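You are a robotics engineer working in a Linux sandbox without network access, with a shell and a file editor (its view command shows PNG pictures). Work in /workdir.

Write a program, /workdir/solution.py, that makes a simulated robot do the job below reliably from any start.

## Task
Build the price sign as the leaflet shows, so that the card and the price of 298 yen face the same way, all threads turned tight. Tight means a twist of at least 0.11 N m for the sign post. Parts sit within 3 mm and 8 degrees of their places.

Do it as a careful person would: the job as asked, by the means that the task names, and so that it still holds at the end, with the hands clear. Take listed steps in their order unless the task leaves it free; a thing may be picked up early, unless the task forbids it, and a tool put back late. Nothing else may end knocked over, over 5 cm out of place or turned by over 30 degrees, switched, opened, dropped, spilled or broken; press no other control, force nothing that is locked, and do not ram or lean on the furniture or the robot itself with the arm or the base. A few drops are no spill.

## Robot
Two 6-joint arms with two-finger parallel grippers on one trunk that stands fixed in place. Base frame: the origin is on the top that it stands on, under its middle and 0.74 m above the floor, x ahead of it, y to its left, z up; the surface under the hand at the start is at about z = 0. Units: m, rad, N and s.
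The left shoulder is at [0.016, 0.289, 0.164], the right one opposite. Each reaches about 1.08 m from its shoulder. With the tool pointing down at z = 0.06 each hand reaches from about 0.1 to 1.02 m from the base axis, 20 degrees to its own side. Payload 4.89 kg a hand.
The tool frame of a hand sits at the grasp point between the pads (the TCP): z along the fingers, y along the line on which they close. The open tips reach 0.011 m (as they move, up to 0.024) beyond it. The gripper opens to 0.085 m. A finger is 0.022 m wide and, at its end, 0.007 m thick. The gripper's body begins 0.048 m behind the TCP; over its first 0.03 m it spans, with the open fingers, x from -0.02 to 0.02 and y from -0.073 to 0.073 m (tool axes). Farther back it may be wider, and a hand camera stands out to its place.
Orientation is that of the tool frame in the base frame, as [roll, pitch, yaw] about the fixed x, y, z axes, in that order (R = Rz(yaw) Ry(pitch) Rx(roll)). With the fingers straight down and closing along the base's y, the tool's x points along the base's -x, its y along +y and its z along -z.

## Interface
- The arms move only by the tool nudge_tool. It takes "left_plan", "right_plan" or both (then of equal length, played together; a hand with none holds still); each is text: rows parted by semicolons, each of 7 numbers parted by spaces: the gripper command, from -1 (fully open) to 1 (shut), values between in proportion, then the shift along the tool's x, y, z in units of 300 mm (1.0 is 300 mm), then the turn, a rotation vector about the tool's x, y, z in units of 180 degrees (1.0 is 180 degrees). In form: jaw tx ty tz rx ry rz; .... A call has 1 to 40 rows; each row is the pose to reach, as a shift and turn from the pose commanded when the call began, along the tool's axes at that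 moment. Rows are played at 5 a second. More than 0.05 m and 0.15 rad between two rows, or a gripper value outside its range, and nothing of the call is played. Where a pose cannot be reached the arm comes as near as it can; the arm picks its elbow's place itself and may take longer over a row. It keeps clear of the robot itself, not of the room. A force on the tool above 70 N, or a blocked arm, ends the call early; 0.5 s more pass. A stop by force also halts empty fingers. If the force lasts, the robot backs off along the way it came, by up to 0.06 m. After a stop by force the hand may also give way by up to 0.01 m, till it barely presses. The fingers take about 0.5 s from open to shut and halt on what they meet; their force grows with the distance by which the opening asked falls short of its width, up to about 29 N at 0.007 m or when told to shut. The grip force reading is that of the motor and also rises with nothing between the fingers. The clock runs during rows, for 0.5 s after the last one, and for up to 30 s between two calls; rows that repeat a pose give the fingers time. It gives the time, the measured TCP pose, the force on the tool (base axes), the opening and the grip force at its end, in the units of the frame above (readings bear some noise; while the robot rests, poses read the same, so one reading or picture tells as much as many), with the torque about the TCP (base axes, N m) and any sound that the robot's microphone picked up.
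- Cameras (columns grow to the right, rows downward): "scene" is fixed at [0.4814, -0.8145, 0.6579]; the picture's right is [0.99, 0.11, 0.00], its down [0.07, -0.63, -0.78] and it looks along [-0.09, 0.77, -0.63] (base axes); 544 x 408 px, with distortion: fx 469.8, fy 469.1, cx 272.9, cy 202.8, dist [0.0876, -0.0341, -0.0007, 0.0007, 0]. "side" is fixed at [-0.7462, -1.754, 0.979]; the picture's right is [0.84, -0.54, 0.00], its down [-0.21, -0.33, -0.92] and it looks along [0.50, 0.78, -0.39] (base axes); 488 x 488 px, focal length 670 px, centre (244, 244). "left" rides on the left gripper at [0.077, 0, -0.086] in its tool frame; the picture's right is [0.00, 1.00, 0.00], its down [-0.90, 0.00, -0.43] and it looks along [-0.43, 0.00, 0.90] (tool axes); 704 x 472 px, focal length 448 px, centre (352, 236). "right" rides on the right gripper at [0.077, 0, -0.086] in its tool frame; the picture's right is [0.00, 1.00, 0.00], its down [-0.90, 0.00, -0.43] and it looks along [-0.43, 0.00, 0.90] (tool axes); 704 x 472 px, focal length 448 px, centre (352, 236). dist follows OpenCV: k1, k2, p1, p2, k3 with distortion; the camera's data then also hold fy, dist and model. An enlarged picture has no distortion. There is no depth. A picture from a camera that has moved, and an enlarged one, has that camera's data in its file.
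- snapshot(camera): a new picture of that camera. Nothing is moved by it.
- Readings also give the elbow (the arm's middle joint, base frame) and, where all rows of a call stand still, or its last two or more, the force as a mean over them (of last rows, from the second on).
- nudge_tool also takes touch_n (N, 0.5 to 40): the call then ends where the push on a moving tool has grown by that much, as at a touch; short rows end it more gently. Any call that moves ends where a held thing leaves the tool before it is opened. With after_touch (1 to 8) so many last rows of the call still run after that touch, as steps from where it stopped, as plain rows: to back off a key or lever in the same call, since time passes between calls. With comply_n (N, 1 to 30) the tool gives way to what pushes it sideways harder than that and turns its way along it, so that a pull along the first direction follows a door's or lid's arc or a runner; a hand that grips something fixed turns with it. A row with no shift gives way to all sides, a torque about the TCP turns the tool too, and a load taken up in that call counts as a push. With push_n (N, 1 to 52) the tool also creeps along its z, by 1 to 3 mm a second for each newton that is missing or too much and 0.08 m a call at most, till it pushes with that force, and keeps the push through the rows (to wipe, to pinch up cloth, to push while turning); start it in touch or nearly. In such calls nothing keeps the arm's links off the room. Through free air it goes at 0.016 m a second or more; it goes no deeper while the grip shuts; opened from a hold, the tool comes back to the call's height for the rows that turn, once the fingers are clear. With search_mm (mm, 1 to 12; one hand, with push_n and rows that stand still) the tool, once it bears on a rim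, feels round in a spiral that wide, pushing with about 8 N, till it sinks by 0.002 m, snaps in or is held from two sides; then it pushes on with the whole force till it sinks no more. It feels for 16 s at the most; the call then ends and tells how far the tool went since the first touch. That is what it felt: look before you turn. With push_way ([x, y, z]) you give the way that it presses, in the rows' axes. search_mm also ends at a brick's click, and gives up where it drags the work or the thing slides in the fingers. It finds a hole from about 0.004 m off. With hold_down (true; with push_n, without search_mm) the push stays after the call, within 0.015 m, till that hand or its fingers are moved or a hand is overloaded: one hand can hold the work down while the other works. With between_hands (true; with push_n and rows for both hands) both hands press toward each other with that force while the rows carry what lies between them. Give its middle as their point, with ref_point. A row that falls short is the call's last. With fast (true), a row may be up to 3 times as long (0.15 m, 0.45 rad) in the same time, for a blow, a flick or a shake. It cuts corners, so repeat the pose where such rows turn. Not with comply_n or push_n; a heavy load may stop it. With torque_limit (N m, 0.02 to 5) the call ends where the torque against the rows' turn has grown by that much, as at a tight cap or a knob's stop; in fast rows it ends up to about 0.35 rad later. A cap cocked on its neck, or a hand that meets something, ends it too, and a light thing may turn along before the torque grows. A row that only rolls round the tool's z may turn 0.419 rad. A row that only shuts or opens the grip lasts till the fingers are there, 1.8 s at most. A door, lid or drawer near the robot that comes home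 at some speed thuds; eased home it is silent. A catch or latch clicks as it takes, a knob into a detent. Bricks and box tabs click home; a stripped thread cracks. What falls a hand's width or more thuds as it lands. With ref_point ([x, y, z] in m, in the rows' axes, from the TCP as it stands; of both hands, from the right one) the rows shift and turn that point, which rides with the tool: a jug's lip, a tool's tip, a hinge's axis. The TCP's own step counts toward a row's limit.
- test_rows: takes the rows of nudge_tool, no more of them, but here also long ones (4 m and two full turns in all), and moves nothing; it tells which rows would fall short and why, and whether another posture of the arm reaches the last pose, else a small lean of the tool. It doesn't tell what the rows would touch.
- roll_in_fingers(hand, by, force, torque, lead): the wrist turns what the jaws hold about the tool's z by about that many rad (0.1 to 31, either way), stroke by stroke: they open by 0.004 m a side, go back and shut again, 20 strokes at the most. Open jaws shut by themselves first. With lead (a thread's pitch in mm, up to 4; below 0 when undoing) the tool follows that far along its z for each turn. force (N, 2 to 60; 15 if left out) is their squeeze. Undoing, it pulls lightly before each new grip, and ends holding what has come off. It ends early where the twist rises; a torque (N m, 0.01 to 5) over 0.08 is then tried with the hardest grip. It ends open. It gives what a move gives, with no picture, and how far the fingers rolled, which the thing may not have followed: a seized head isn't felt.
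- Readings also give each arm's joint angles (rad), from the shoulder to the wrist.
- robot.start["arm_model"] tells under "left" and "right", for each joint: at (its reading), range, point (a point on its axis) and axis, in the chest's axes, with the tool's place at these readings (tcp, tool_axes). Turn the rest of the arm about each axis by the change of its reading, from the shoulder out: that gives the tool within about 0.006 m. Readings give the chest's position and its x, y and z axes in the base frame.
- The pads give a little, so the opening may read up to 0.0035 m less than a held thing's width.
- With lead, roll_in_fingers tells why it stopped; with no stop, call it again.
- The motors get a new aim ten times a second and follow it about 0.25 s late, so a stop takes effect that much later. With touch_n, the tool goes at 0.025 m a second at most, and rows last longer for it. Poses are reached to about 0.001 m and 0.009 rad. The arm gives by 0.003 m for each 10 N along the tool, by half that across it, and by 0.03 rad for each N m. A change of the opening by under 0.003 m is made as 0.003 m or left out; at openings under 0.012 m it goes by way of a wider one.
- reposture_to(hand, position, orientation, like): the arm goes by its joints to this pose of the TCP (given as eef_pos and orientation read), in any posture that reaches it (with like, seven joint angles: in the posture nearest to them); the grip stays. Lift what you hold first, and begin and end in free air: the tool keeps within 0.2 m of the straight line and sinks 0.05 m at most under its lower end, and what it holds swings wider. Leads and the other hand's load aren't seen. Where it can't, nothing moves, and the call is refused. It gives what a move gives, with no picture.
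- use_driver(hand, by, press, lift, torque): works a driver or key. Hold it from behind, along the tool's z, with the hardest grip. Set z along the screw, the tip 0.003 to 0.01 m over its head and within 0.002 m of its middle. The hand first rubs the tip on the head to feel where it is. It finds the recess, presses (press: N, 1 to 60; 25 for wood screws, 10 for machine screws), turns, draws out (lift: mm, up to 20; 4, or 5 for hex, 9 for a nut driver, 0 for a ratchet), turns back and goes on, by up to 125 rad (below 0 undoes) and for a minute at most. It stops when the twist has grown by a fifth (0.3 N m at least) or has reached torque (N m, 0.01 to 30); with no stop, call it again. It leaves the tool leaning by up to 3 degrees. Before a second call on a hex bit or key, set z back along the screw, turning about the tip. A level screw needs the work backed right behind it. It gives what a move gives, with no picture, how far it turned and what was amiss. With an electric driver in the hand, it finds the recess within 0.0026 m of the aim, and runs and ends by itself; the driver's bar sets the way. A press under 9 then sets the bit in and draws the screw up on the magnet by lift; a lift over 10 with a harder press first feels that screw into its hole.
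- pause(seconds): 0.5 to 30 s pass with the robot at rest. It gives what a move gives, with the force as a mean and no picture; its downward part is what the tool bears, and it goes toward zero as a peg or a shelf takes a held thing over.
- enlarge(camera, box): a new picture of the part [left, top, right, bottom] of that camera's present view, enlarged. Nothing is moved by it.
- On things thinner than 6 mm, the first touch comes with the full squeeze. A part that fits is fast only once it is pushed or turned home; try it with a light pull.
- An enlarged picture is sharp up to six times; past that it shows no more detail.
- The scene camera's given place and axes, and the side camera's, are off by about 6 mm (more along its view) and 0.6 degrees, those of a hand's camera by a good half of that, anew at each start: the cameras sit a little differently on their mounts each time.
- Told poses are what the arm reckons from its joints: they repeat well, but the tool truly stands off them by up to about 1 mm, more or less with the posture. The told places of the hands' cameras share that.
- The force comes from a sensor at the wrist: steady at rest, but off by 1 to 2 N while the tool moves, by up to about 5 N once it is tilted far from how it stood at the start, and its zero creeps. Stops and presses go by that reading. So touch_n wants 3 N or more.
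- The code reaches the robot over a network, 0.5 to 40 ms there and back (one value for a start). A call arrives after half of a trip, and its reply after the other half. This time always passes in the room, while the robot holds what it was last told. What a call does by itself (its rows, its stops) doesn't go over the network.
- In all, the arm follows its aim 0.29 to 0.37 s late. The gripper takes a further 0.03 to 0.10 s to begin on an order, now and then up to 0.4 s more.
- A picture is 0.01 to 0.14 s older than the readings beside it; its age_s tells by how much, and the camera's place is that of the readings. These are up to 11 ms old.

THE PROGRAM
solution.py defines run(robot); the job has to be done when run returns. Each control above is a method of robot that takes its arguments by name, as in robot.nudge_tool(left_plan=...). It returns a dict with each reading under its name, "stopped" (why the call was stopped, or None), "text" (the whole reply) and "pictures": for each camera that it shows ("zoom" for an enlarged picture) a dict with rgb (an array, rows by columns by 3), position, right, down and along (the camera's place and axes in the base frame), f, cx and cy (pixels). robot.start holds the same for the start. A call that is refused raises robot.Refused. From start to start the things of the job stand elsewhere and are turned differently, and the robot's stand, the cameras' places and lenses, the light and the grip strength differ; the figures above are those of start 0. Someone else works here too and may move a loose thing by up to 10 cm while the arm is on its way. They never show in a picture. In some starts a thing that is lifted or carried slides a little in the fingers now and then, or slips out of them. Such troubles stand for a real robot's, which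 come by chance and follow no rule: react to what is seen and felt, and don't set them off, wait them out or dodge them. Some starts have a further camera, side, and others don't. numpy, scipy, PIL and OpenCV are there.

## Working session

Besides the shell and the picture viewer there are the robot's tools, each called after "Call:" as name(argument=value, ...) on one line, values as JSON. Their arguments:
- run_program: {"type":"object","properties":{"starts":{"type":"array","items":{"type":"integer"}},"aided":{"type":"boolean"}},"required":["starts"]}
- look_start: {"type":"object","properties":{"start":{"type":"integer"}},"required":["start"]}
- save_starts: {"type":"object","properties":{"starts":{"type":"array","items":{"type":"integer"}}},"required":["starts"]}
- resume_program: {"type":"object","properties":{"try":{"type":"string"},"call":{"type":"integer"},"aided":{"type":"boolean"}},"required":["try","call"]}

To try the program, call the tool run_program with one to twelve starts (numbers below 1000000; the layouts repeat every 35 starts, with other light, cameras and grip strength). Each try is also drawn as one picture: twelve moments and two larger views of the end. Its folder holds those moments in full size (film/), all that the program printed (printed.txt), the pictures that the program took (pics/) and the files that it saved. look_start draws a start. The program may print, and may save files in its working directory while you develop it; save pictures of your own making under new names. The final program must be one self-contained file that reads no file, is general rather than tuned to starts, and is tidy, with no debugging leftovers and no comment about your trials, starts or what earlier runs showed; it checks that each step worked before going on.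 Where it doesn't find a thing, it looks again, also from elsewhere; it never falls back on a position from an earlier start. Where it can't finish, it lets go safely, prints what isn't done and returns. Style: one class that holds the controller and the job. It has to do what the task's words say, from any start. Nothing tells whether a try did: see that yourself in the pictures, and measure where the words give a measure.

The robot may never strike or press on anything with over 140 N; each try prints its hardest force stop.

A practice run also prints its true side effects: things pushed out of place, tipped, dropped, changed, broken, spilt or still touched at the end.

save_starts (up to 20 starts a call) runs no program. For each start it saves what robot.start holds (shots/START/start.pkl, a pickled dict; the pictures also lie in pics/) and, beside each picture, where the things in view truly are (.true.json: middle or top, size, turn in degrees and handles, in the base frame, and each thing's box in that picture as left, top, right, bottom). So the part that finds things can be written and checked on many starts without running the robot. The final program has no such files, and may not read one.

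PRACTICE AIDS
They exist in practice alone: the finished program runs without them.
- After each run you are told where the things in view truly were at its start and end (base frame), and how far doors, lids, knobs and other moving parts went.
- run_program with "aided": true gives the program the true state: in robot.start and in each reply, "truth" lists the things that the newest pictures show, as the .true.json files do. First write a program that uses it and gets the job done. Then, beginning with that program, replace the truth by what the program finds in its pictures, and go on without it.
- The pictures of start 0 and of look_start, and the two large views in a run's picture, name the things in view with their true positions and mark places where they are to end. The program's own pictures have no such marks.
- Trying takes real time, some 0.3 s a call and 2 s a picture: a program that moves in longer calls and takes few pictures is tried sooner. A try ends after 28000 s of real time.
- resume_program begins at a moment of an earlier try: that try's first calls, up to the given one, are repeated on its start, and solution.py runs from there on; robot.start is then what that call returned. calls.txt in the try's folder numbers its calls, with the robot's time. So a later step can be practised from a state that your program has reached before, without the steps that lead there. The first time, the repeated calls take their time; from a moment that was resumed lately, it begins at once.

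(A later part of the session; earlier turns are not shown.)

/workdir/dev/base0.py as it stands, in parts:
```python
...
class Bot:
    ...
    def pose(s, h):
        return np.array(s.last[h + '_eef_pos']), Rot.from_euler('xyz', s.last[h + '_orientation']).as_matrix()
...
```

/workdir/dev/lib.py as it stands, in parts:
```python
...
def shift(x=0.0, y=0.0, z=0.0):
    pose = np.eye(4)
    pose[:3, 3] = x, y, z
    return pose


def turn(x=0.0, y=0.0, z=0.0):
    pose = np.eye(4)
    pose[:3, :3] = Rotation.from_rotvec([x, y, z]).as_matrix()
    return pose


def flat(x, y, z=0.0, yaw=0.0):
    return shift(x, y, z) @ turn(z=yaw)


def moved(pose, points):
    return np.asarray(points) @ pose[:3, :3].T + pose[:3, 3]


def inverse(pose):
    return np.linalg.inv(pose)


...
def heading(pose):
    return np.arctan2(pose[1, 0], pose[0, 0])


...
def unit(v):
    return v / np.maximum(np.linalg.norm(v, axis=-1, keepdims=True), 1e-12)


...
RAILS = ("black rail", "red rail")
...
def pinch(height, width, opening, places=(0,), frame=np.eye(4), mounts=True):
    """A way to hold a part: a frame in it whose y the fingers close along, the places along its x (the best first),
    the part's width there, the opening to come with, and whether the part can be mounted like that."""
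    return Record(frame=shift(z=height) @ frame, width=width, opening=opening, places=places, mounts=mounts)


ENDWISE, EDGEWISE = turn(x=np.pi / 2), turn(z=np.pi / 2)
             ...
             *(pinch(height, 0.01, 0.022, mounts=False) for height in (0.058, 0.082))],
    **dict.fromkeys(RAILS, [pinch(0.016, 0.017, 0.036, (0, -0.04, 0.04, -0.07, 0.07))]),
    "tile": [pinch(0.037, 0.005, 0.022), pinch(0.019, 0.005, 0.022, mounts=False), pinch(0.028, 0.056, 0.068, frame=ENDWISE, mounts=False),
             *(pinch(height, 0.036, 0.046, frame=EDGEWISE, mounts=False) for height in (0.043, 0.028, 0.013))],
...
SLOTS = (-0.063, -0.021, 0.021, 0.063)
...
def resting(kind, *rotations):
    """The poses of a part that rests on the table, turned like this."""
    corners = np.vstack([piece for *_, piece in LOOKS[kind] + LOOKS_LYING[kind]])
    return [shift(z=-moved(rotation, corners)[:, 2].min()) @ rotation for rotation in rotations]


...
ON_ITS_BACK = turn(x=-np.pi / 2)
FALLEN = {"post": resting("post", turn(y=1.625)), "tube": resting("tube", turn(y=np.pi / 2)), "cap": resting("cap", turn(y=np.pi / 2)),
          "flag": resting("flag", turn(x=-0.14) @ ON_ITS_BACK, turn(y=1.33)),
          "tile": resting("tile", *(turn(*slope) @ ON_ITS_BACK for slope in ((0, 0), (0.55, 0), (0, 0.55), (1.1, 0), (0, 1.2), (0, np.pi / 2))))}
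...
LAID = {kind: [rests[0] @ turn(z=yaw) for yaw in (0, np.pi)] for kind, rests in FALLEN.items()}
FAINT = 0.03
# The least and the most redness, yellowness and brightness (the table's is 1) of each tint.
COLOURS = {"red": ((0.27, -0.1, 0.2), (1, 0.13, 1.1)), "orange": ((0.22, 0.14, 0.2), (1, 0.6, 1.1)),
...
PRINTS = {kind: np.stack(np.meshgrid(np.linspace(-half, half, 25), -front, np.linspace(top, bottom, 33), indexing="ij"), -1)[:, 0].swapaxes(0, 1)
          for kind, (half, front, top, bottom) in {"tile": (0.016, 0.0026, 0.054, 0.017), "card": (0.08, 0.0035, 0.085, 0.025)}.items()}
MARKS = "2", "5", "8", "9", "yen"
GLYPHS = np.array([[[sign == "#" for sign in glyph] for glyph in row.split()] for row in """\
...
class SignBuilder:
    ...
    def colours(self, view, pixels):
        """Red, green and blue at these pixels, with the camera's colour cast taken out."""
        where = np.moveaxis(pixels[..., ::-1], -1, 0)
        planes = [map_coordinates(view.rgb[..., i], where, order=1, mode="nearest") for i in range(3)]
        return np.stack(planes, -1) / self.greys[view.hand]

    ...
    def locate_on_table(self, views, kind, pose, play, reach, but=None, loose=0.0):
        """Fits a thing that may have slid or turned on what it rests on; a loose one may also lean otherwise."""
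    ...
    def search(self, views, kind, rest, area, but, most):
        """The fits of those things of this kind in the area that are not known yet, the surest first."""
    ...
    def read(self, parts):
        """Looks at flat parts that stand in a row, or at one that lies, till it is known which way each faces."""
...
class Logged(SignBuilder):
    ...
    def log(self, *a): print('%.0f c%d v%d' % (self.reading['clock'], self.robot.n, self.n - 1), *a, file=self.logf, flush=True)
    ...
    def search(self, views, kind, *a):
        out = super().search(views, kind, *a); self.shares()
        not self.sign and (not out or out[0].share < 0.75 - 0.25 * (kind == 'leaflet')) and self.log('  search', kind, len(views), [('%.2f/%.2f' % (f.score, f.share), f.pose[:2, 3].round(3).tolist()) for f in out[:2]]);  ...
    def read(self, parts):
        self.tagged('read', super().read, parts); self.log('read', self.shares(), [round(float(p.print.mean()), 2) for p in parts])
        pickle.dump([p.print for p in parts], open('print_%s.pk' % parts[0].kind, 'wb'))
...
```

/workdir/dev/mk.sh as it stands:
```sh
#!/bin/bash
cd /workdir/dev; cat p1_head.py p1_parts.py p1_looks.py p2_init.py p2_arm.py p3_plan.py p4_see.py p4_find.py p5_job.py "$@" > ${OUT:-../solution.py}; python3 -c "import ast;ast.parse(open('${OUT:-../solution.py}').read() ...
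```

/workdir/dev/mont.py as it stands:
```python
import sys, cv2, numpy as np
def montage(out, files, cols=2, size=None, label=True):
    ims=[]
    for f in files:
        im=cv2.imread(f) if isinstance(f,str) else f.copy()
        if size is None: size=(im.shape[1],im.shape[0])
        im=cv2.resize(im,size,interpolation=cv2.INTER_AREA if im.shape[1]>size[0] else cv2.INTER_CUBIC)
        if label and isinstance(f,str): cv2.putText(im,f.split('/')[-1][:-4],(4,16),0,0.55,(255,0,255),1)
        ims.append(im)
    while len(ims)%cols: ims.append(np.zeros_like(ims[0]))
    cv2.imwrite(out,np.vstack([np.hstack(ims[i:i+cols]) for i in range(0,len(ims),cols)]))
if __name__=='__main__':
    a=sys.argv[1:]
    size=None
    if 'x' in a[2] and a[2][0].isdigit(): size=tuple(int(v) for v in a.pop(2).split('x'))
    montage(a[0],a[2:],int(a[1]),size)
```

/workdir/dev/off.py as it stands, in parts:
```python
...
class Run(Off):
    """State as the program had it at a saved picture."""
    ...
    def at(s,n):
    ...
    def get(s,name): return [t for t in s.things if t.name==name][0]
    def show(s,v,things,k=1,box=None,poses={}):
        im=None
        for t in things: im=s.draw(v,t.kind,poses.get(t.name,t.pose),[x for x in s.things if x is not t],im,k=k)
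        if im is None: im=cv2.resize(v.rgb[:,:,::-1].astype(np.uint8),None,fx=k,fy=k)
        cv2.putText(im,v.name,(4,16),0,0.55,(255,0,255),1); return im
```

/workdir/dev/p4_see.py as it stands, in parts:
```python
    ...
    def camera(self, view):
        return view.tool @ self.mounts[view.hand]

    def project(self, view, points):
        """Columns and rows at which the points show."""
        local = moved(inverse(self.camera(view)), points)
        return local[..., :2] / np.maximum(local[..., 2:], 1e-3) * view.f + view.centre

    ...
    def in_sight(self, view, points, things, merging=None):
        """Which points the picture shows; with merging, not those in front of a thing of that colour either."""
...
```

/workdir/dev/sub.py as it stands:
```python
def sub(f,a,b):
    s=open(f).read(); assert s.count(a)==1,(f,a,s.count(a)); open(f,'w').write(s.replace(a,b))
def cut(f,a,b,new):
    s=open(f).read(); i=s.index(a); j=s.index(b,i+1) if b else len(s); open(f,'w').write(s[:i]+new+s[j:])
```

View /workdir/dev/m1.png

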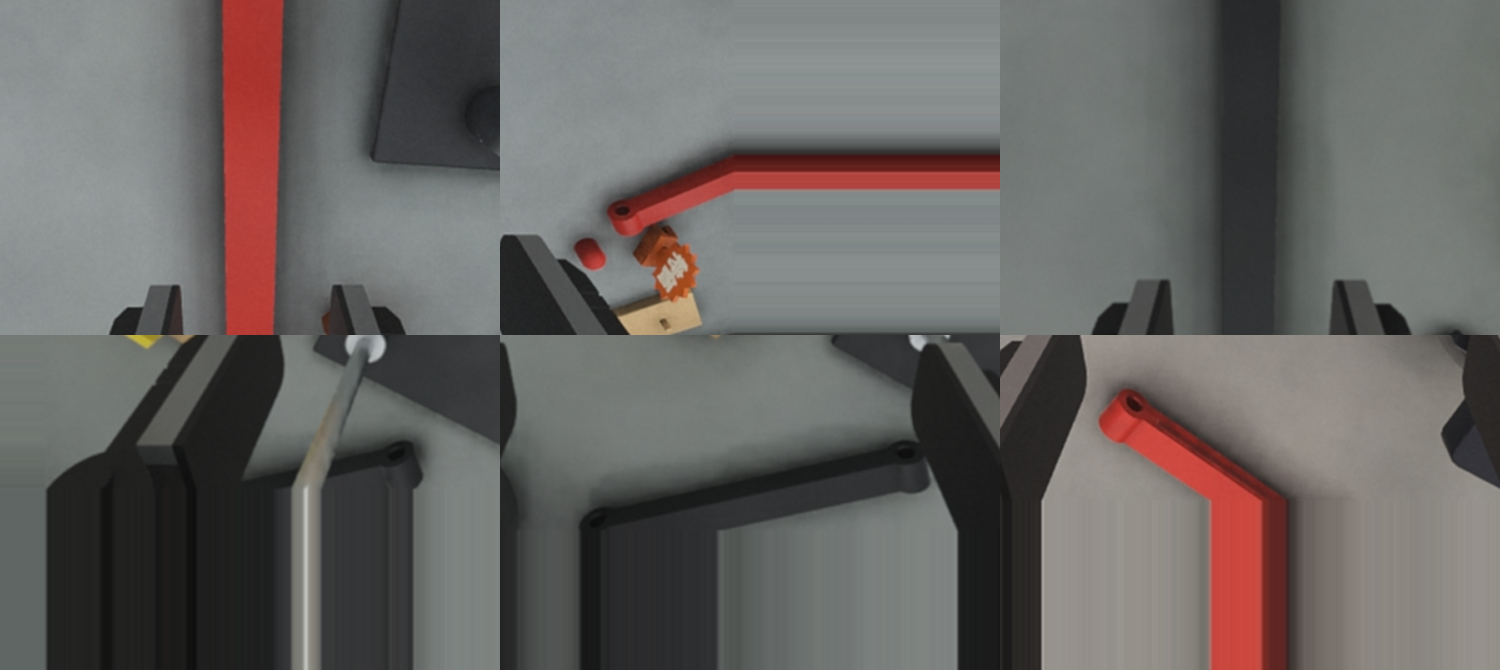

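```bash
cd /workdir/dev; sed -n '262,312p;338,348p' ../runs/029_start157/log.txt | cut -d' ' -f2- | cut -c1-130; sed -n '/v54 /p' ../runs/029_start157/log.txt | cut -c1-200; grep -c "card: " ../runs/*/log.txt | grep -v ":0"
```

```text
c590 v148   sight 2 2s [('1.00/103', [0.125, -0.208, 0.011], np.float64(0.0))]
c590 v148 SOUGHT cap [ 0.287 -0.065  0.   ] -> [ 0.125 -0.208  0.011] up 0.00 on None true-est [0.0 0.6 -0.1] tilt 90
c590 v148 grasp cap right tilt 90 w26 lean 9 gap 0.012 ASIDE
c592 v149   look ok 0.98/56 [0.0 0.8] true-est [0.0 0.0 -0.3] tilt 90
c594 v150   look ok 1.00/54 [0.0 -0.3] true-est [0.0 0.4 -0.5] tilt 90
c598 v151   load 0.94/41 [0.5 0.0] 0.0deg true-est [-0.6 -0.0 0.7] tilt 90
c600 v152   load 1.00/41 [-0.1 0.0] 0.0deg true-est [-0.9 -0.0 0.2] tilt 90
c602 v152   lowered 4 left -0.8 
c604 v152 grasp cap left tilt 54 w22 lean 36 gap 0.024 direct
c607 v153   look ok 1.00/56 [0.0 -3.2] true-est [0.0 0.2 0.1] tilt 90
c609 v154   look ok 1.00/56 [0.0 -0.2] true-est [0.0 0.2 0.2] tilt 90
c614 v155   load 1.00/41 [0.1 0.4] 0.0deg true-est [0.5 0.2 0.8] tilt 0
c614 v155   confirm foot ok 0.92/195 w1.00 doubt [0.2 0.1] [-1.2 0.6] true-est [1.4 0.1 0.5] tilt 0
c618 v156   side 1.00/32 [-0.2 0.5] -1.0deg true-est [1.1 0.4 0.6] tilt 0
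c624 v156   lowered 5 left 0.5 
c627 v157   SEAT cap 1.00/26 [0.2 0.6 -0.2] true-est [0.4 0.4 0.0] tilt 0
c627 v157 grasp cap left tilt 0 w22 lean 0 gap 0.025 direct
c630 v158   look ok 0.96/40 [-0.3 0.1] true-est [0.5 -0.1 0.0] tilt 0
c632 v159   look ok 0.98/48 [0.1 -0.2] true-est [0.4 0.1 0.0] tilt 0
c637 v160   load 1.00/32 [0.1 0.7] -0.0deg true-est [0.2 -0.5 -0.4] tilt 0
c637 v160   confirm foot ok 0.97/146 w1.00 doubt [0.1 0.2] [0.5 0.5] true-est [0.9 -0.3 0.5] tilt 0
c641 v160   lowered 5 left -0.1 
c644 v161   SEAT cap 1.00/29 [0.6 -0.3 -0.1] true-est [0.9 -0.2 0.0] tilt 0
c644 v161 grasp card left tilt 0 w4 lean 0 gap 0.033 direct
c647 v162   look ok 0.86/188 0.97/188 0.30/188 [0.9 -2.0] true-est [0.1 2.1 0.0] tilt 1
c649 v163   look ok 1.00/120 0.33/120 0.36/122 [0.6 0.3] true-est [-0.6 1.8 -0.0] tilt 1
c654 v164   confirm foot ok 0.72/146 w1.00 doubt [0.2 0.1] [0.6 -0.3] true-est [0.3 -0.0 0.5] tilt 0
c658 v165   side 0.98/206 [-0.8 -0.1] -0.1deg true-est [0.1 0.1 0.3] tilt 0
c664 v165   lowered 5 left 15.6 
c665 v165   FELT [0.5 0.2 0.0] 
c666 v165   lowered 10 left 15.7 
c668 v166   INSERT FAILED
c670 v167   confirm foot ok 0.79/146 w1.00 doubt [0.2 0.1] [-0.3 -0.5] true-est [0.6 0.4 0.5] tilt 0
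c674 v168   side 0.93/207 [-0.2 0.4] 0.1deg true-est [0.5 0.1 -0.0] tilt 0
c679 v168   lowered 5 left 15.9 
c680 v168   FELT [1.4 0.0 0.0] 
c681 v168   lowered 10 left 15.9 
c683 v169   INSERT FAILED
c685 v170   confirm foot ok 0.80/146 w1.00 doubt [0.2 0.1] [0.4 0.3] true-est [0.1 0.2 0.5] tilt 0
c689 v171   side 0.98/206 [0.1 0.2] 0.0deg true-est [0.1 0.1 -0.1] tilt 0
c695 v171   lowered 5 left 16.3 
c696 v171   FELT [0.8 1.4 -0.2] 
c697 v171   lowered 10 left 16.1 
c699 v172   INSERT FAILED
c699 v172 TROUBLE card: the card does not go into its place
c704 v174   confirm card rack NO 0.81/62 w0.61 doubt [2.0 0.1] [-0.0 -1.3] true-est [-0.0 -0.1 0.0] tilt 0
c706 v175   confirm card rack ok 0.81/166 w0.55 doubt [0.2 0.1] [-0.3 -1.4] true-est [0.3 -0.1 0.0] tilt 0
c708 v176   confirm card rack NO 0.77/62 w0.55 doubt [2.0 0.1] [-0.0 0.2] true-est [0.3 -0.3 0.0] tilt 0
c712 v177   side 0.80/151 [0.4 0.7] 0.2deg true-est [-0.5 -0.5 -1.1] tilt 0
c718 v177   lowered 5 left 0.8 
c721 v177 SEEK card
c778 v189   lowered 10 left 16.0 
c780 v190   INSERT FAILED
c780 v190 TROUBLE card: the card does not go into its place
c783 v191   STOP stopped in row 15 (left hand): the held thing left the tool; the commanded pose is now the measured one
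c783 v191   SOUND {'heard': 'thud'}
c785 v191 SEEK card
c785 v191 SEEKHOLDER card rack
c787 v192   confirm card rack NO 0.51/124 w0.14 doubt [0.1 0.1] [-1.2 0.2] true-est [1.3 -0.5 0.0] tilt 0
c787 v192   confirm card rack NO 0.19/112 w0.00 doubt [0.3 0.2] [0.0 0.0] true-est [1.1 6.3 0.0] tilt 0
c789 v193   confirm card rack ok 0.52/195 w0.41 doubt [0.1 0.1] [-1.1 0.3] true-est [1.2 -0.5 0.0] tilt 0
c789 v193   sight 2 1s [('0.29/406', [0.493, 0.302, 0.015], np.float64(0.99))]
739 c235 v54   look ok 0.68/66 [-1.8 -0.3] true-est [2.3 -2.1 0.5] tilt 75
742 c237 v54   STOP stopped in row 1 (left hand): the force on the tool passed its limit at 70 N (the readings are from after the 
742 c237 v54 TROUBLE tile 2: the tile 2 is not between the fingers
748 c240 v54 SEEK tile 2
748 c240 v54 SEEKHOLDER tile rack
../runs/028_start107/log.txt:1
../runs/028_start108/log.txt:1
../runs/028_start112/log.txt:1
../runs/028_start114/log.txt:1
../runs/028_start119/log.txt:1
../runs/028_start122/log.txt:1
../runs/028_start124/log.txt:1
../runs/028_start127/log.txt:1
../runs/028_start129/log.txt:1
../runs/028_start136/log.txt:1
../runs/029_start157/log.txt:10
```

```bash
cd /workdir/dev; grep -h "card: " ../runs/028*/log.txt | cut -c1-120 | head -3; grep -n "red rail" ../runs/029_start157/log.txt | cut -c1-160; cat > t42.py <<'E'
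from off import *
ims=[]
R=Run('029_start157')
for n in (164,165,166,167,161,192):
    v=R.at(n); ims.append(R.show(v,[]))
montage('m1.png',ims,3,(560,375))
v=R.at(165)
for t in v.truth:
    if t.kind in('red rail','foot','black rail'): print(t.name,t.centre*1000,t.tilt,np.degrees(heading(t.pose)))
E
rm -f m1.png; python t42.py
```

```text
1854 c645 v156 TROUBLE card: DROPPED row 8 from 0.23
1405 c513 v118 TROUBLE card: DROPPED row 10 from 0.23
1879 c673 v156 TROUBLE card: DROPPED row 4 from 0.19
237:1612 c536 v134 grasp red rail right tilt 0 w17 lean 0 gap 0.017 direct
240:1630 c545 v136 TROUBLE red rail: DROPPED row 11 from 0.22
241:1632 c547 v136 SEEK red rail
247:1649 c553 v139 SOUGHT red rail [0.338 0.046 0.   ] -> [0.231 0.013 0.   ] up 1.00 on None 
248:1649 c553 v139 grasp red rail right tilt 0 w17 lean 0 gap 0.004 direct
255:1702 c573 v144   SEAT red rail 1.00/88 [-0.1 0.1 2.2] true-est [-0.9 0.8 0.0] tilt 180
black rail [309. 111.  61.] 0 89.99999999999999
red rail [310. 111. 135.] 180 89.99999999999999
foot [310. 110.  11.] 0 -89.99999999999999
```

View /workdir/dev/m1.png

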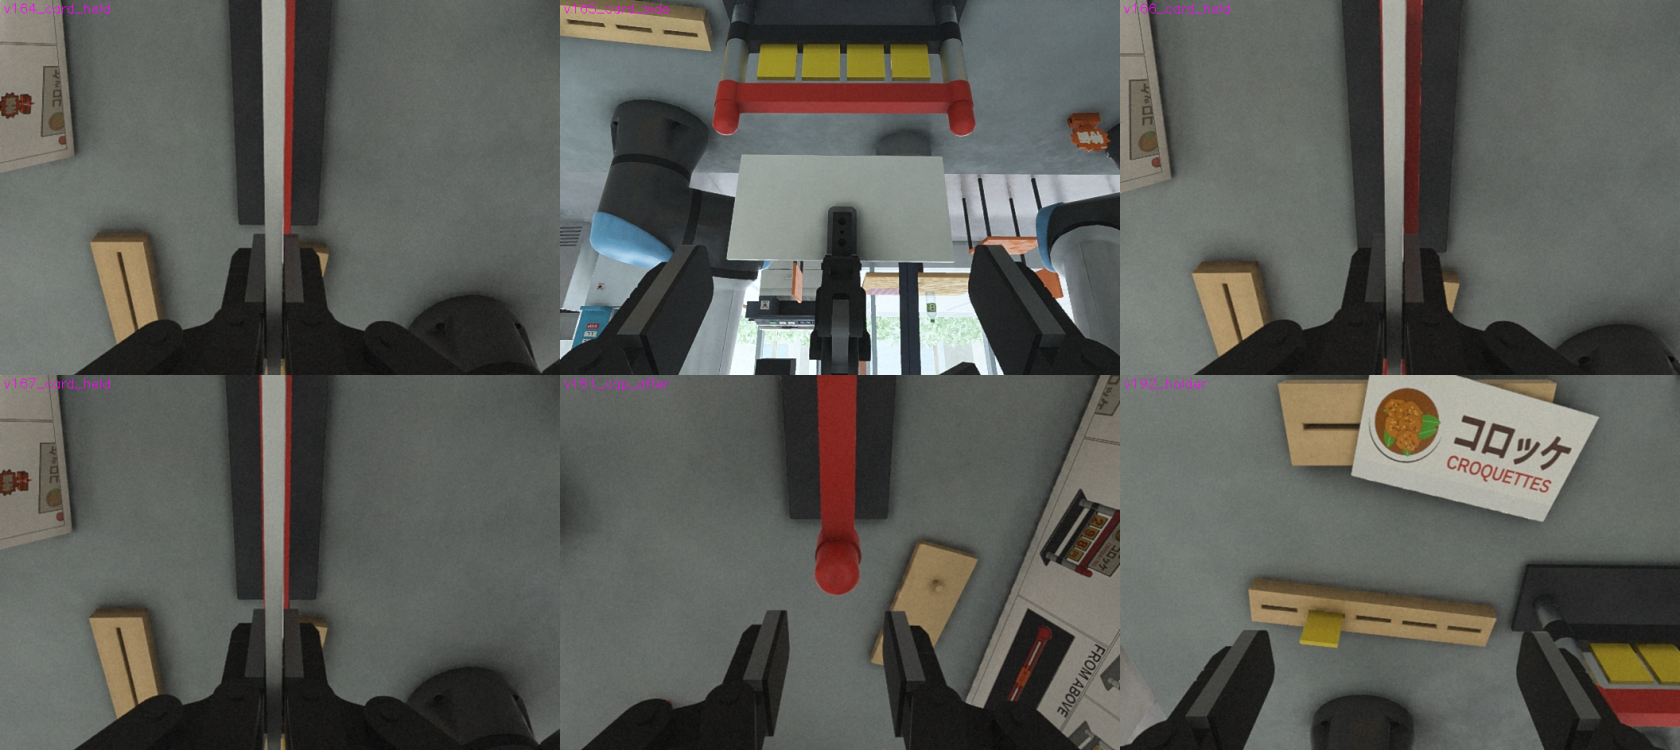

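```bash
cd /workdir/dev; cat > t42.py <<'E'
from off import *
ims=[]
for r,ns in (('029_start155',range(31,125)),('029_start149',range(90,156))):
  R=Run(r); got={1:[], -1:[]}
  for n in ns:
    v=R.at(n); t=[t for t in v.truth if 'rail' in t.kind and t.tilt>80]
    if not t: continue
    t=t[0]; eye=R.camera(v)[:3,3]; d=unit(eye-t.centre); s=d@t.pose[:3,1]
    pts=t.centre+np.linspace(-.11,.11,9)[:,None]*t.pose[:3,0]
    if abs(s)>0.35 and R.in_sight(v,pts,[]).all(): got[int(np.sign(s))].append((abs(s)-np.linalg.norm(eye-t.centre),n,s))
  for k in got:
    for _,n,s in sorted(got[k])[::-1][:2]:
        v=R.at(n); t=[t for t in v.truth if 'rail' in t.kind and t.tilt>80][0]
        c=R.project(v,t.centre[None])[0]; im=v.rgb[:,:,::-1]*(2.5 if '155' in r else 1)
        im=cv2.getRectSubPix(im.clip(0,255).astype(np.uint8),(340,228),(float(c[0]),float(c[1]))); cv2.putText(im,'%d %.2f'%(n,s),(4,14),0,.5,(255,0,255)); ims.append(im)
montage('m1.png',ims,4,(400,268))
E
rm -f m1.png; python t42.py
```

```text
(no output)
```

View /workdir/dev/m1.png

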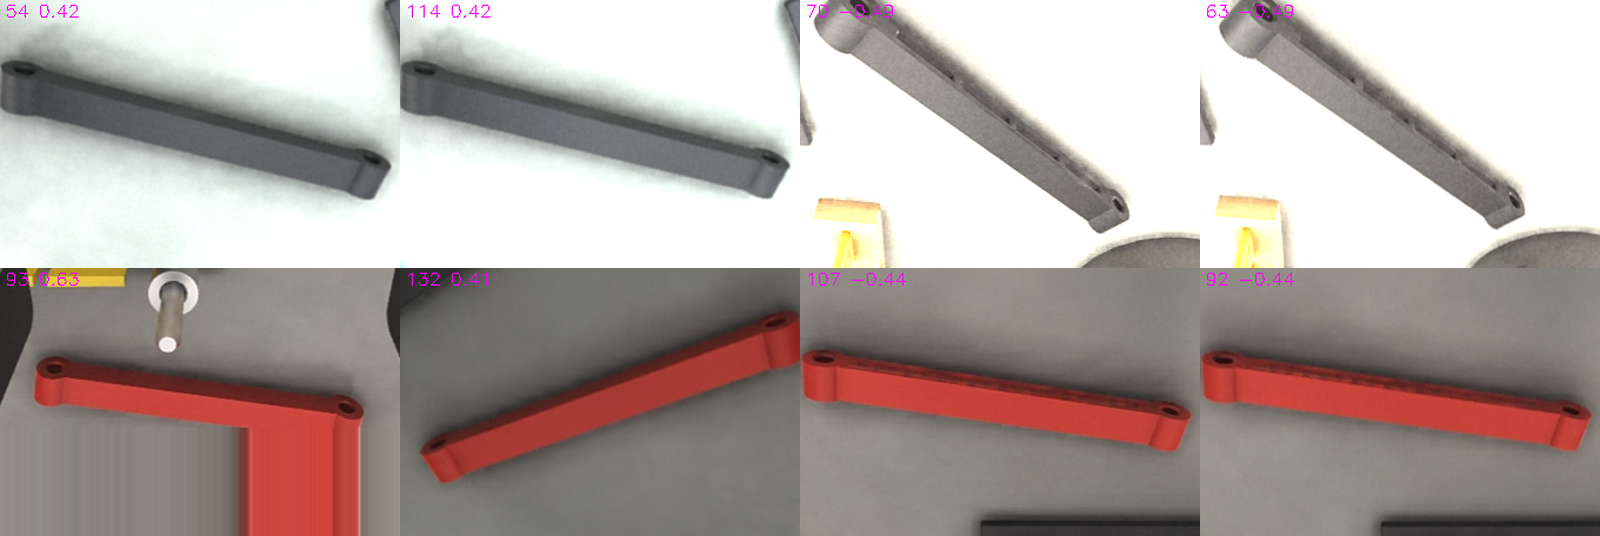

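```bash
cd /workdir/dev; cat > t43.py <<'E'
from off import *
import re
ims=[]
for f in sorted(glob.glob('/workdir/runs/*/log.txt')):
    L=open(f).read().splitlines()
    for l in L:
        if re.search(r'TROUBLE.*card.*(DROPPED|left the tool|not between)',l) or ('157' in f and 'left the tool' in l and 'v191' in l):
            n=int(re.search(r' v(\d+)',l).group(1)); R=Run(f[:-8]); 
            for k in range(n+1,n+8):
                try: v=R.at(k)
                except Exception as e: break
                t=[t for t in v.truth if t.kind=='card']; r=[t for t in v.truth if t.kind=='card rack']
                if t and R.in_sight(v,t[0].centre[None],[]).all():
                    t=t[0]; print(f.split('/')[-2],l.split('TROUBLE')[-1][:40],'z',t.centre[2],'tilt',t.tilt,'rack',r and (inverse(r[0].pose)@np.r_[t.centre,1])[:2].round(3))
                    if t.tilt>8: ims.append(R.show(v,[]))
                    break
montage('m1.png',ims,4,(400,268))
E
rm -f m1.png; python t43.py; ls ../runs | tr '\n' ' ' | cut -c1-300; grep -il "card.*left the tool" ../runs/*/printed.txt
```

```text
028_start107  card: DROPPED row 8 from 0.23 z 0.051 tilt 3 rack [-0.  0.]
028_start108  card: DROPPED row 10 from 0.23 z 0.013 tilt 104 rack [0.01 0.07]
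028_start112  card: DROPPED row 4 from 0.19 z 0.051 tilt 3 rack [-0.  0.]
028_start114  card: DROPPED row 3 from 0.16 z 0.014 tilt 103 rack [-0.03  0.07]
028_start119  card: DROPPED row 6 from 0.23 z 0.051 tilt 3 rack [0. 0.]
028_start122  card: DROPPED row 8 from 0.23 z 0.051 tilt 3 rack [-0.  0.]
028_start124  card: DROPPED row 11 from 0.23 z 0.007 tilt 90 rack [ 0.08 -0.1 ]
028_start127  card: DROPPED row 4 from 0.16 z 0.051 tilt 0 rack [0. 0.]
028_start129  card: DROPPED row 7 from 0.23 z 0.059 tilt 5 rack [0.02 0.  ]
028_start136  card: DROPPED row 9 from 0.23 z 0.015 tilt 105 rack []
029_start157 2272 c783 v191   STOP stopped in row 15  z 0.022 tilt 90 rack [ 0.04 -0.01]
003_start0 004_start0 005_start0 006_start0 006_start1 006_start2 007_start0 008_start0 009_start0 010_start0 011_start0 012_start0 012_start1 013_start0 013_start1 013_start2 013_start3 014_start1 015_start1 016_start1 016_start10 016_start11 016_start12 016_start4 016_start5 016_start6 016_start7 
```

View /workdir/dev/m1.png

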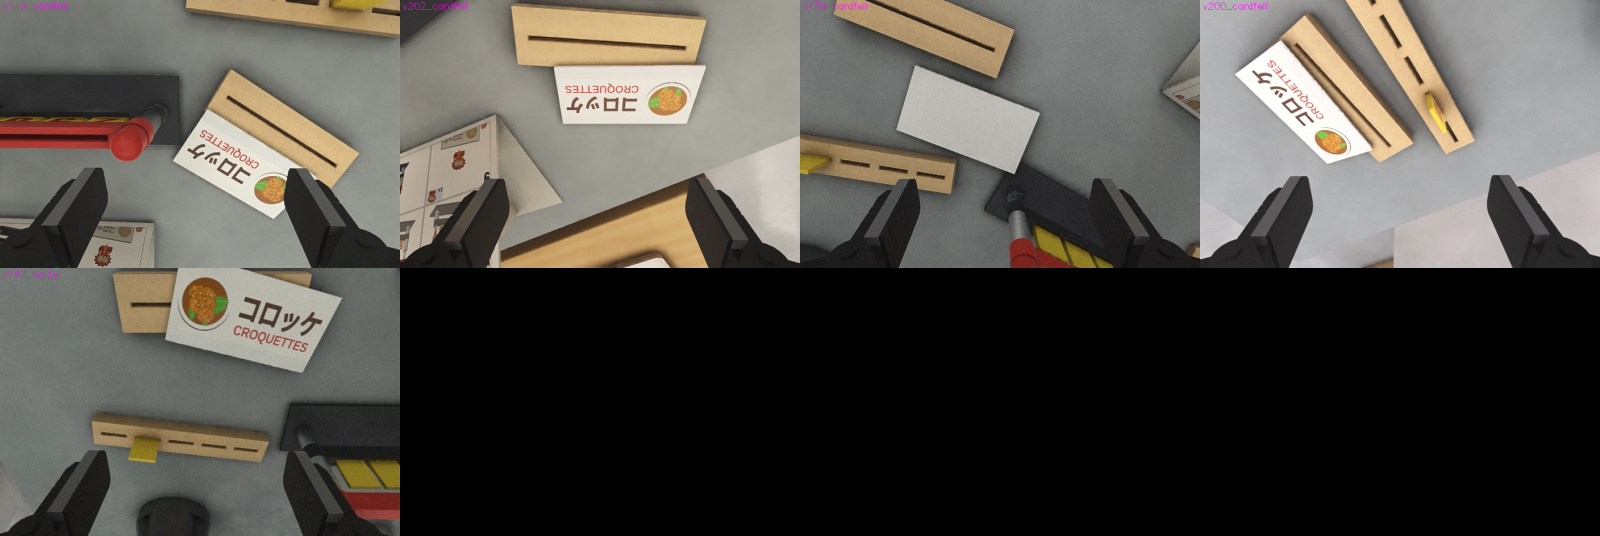

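```bash
cd /workdir/dev; cp -r p*.py bak/; python - <<'E'
from sub import *
sub('p1_parts.py','''    **dict.fromkeys(RAILS, [pinch(0.016, 0.017, 0.036, (0, -0.04, 0.04, -0.07, 0.07))]),
''','''    **dict.fromkeys(RAILS, [pinch(0.016, 0.017, 0.036, (0, -0.04, 0.04, -0.07, 0.07)),
                            pinch(0.011, 0.022, 0.034, (0, -0.04, 0.04, -0.07, 0.07), ENDWISE, mounts=False)]),
''')
sub('p1_looks.py','''          "flag": resting("flag", turn(x=-0.14)''','''          **dict.fromkeys(RAILS, resting("red rail", ON_ITS_BACK)),
          "flag": resting("flag", turn(x=-0.14)''')
sub('p1_looks.py','''FAINT = 0.03
''','''# By the width that it is held across: how a fallen rail has to lean when it is let go, to tip on by a quarter turn.
TIPPED = {width: [shift(z=0.02) @ rest for rest in resting("red rail", turn(x=angle), turn(x=-angle))]
          for width, angle in ((0.022, np.radians(38)), (0.017, np.radians(123)))}
FAINT = 0.03
''')
sub('p1_looks.py','''MARKS = "2"''','''# Points on a rail's top, in rows along its slots.
PRINTS.update(dict.fromkeys(RAILS, np.array([[(slot + x, y, 0.022) for slot in SLOTS for x in np.linspace(-0.014, 0.014, 8)]
                                             for y in np.linspace(-0.006, 0.006, 13)])))
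MARKS = "2"''')
E
OUT=lib.py ./mk.sh x_log.py
cat > t44.py <<'E'
from off import *
def contrast(R,v,kind,pose):
    face=moved(pose,PRINTS[kind]); seen=R.in_sight(v,face.reshape(-1,3),[]).reshape(face.shape[:2]).all(0)
    if seen.sum()<8: return None
    rows=R.colours(v,R.project(v,face[:,seen]))[...,0].mean(1)
    return 1-rows[4:9].min()/min(rows[:3].max(),rows[-3:].max())
for r in sorted(glob.glob('/workdir/runs/029*')):
    R=Run(r); out={}
    for f in R.files:
        if 'rail_look' not in f and 'rail_seek' not in f: continue
        n=int(f.split('/v')[-1][:3]); v=R.at(n); kind='red rail' if 'red' in f.split('/')[-1] else 'black rail'
        t=[t for t in v.truth if t.kind==kind]
        if not t: continue
        t=t[0]; c=flat(*t.centre,heading(t.pose))
        if 80<t.tilt<100: poses={'side+':c@turn(x=np.pi/2)@shift(z=-.011),'side-':c@turn(x=-np.pi/2)@shift(z=-.011)}
        else: poses={'up' if t.tilt<20 else 'down':c@shift(z=-.011)}
        for k,p in poses.items():
            if unit(R.camera(v)[:3,3]-t.centre)@p[:3,2]<0.5: continue
            fit=R.locate_on_table([v],kind,p,0.002,0.005,R.get(kind))
            x=contrast(R,v,kind,fit.pose)
            if x is not None: out.setdefault(kind[:3]+' '+k,[]).append('%.2f(%.1f)'%(x,fit.share))
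    print(r[-3:],{k:' '.join(x[:5]) for k,x in out.items()})
E
python t44.py
```

```text
141 {}
142 {'bla up': '0.66(0.8) 0.62(1.0) 0.66(1.0) 0.63(0.8) 0.62(1.0)', 'red up': '0.80(0.9) 0.79(0.9)'}
144 {'bla up': '0.63(1.0) 0.64(1.0)', 'red up': '0.79(0.9) 0.78(0.8)', 'red side-': '0.06(0.8) 0.12(1.0) 0.12(0.8) 0.03(1.0) 0.07(0.8)', 'red side+': '-0.03(1.0) -0.03(1.0) -0.04(0.9) -0.04(1.0) -0.03(1.0)'}
146 {'bla up': '0.65(0.9) 0.65(1.0)', 'red up': '0.78(1.0) 0.76(1.0)'}
149 {'bla up': '0.64(1.0) 0.63(1.0) 0.64(0.9) 0.66(0.7) 0.65(0.9)', 'red up': '0.77(1.0) 0.75(0.9)', 'red side-': '-0.01(0.9) -0.02(1.0) -0.02(1.0) -0.03(1.0) -0.02(0.9)', 'red side+': '0.23(1.0) 0.15(1.0) 0.12(1.0) 0.39(1.0) 0.21(1.0)'}
151 {'bla up': '0.66(1.0) 0.67(1.0) 0.74(1.0) 0.67(0.9) 0.65(1.0)'}
153 {'bla up': '0.65(0.9) 0.62(1.0)', 'red up': '0.84(0.9) 0.83(1.0)'}
155 {'bla up': '0.68(0.9) 0.68(1.0)', 'bla side-': '-0.17(1.0) -0.00(1.0) -0.00(1.0) -0.01(1.0) -0.01(1.0)', 'bla side+': '0.28(0.5) 0.11(0.8) 0.17(0.2) 0.28(0.4) 0.30(0.3)'}
157 {'bla up': '0.61(1.0) 0.65(1.0) 0.59(0.9) 0.73(1.0) 0.62(1.0)', 'red up': '0.82(1.0) 0.78(1.0)'}
160 {'bla up': '0.64(1.0) 0.61(0.8) 0.71(0.9) 0.63(0.9) 0.64(1.0)', 'red up': '0.76(0.8) 0.76(0.8)'}
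165 {'bla up': '0.62(0.9) 0.63(1.0)', 'red up': '0.78(0.9) 0.77(1.0)'}
172 {'bla up': '0.65(1.0) 0.65(1.0)', 'red up': '0.84(1.0) 0.82(0.9)'}
```

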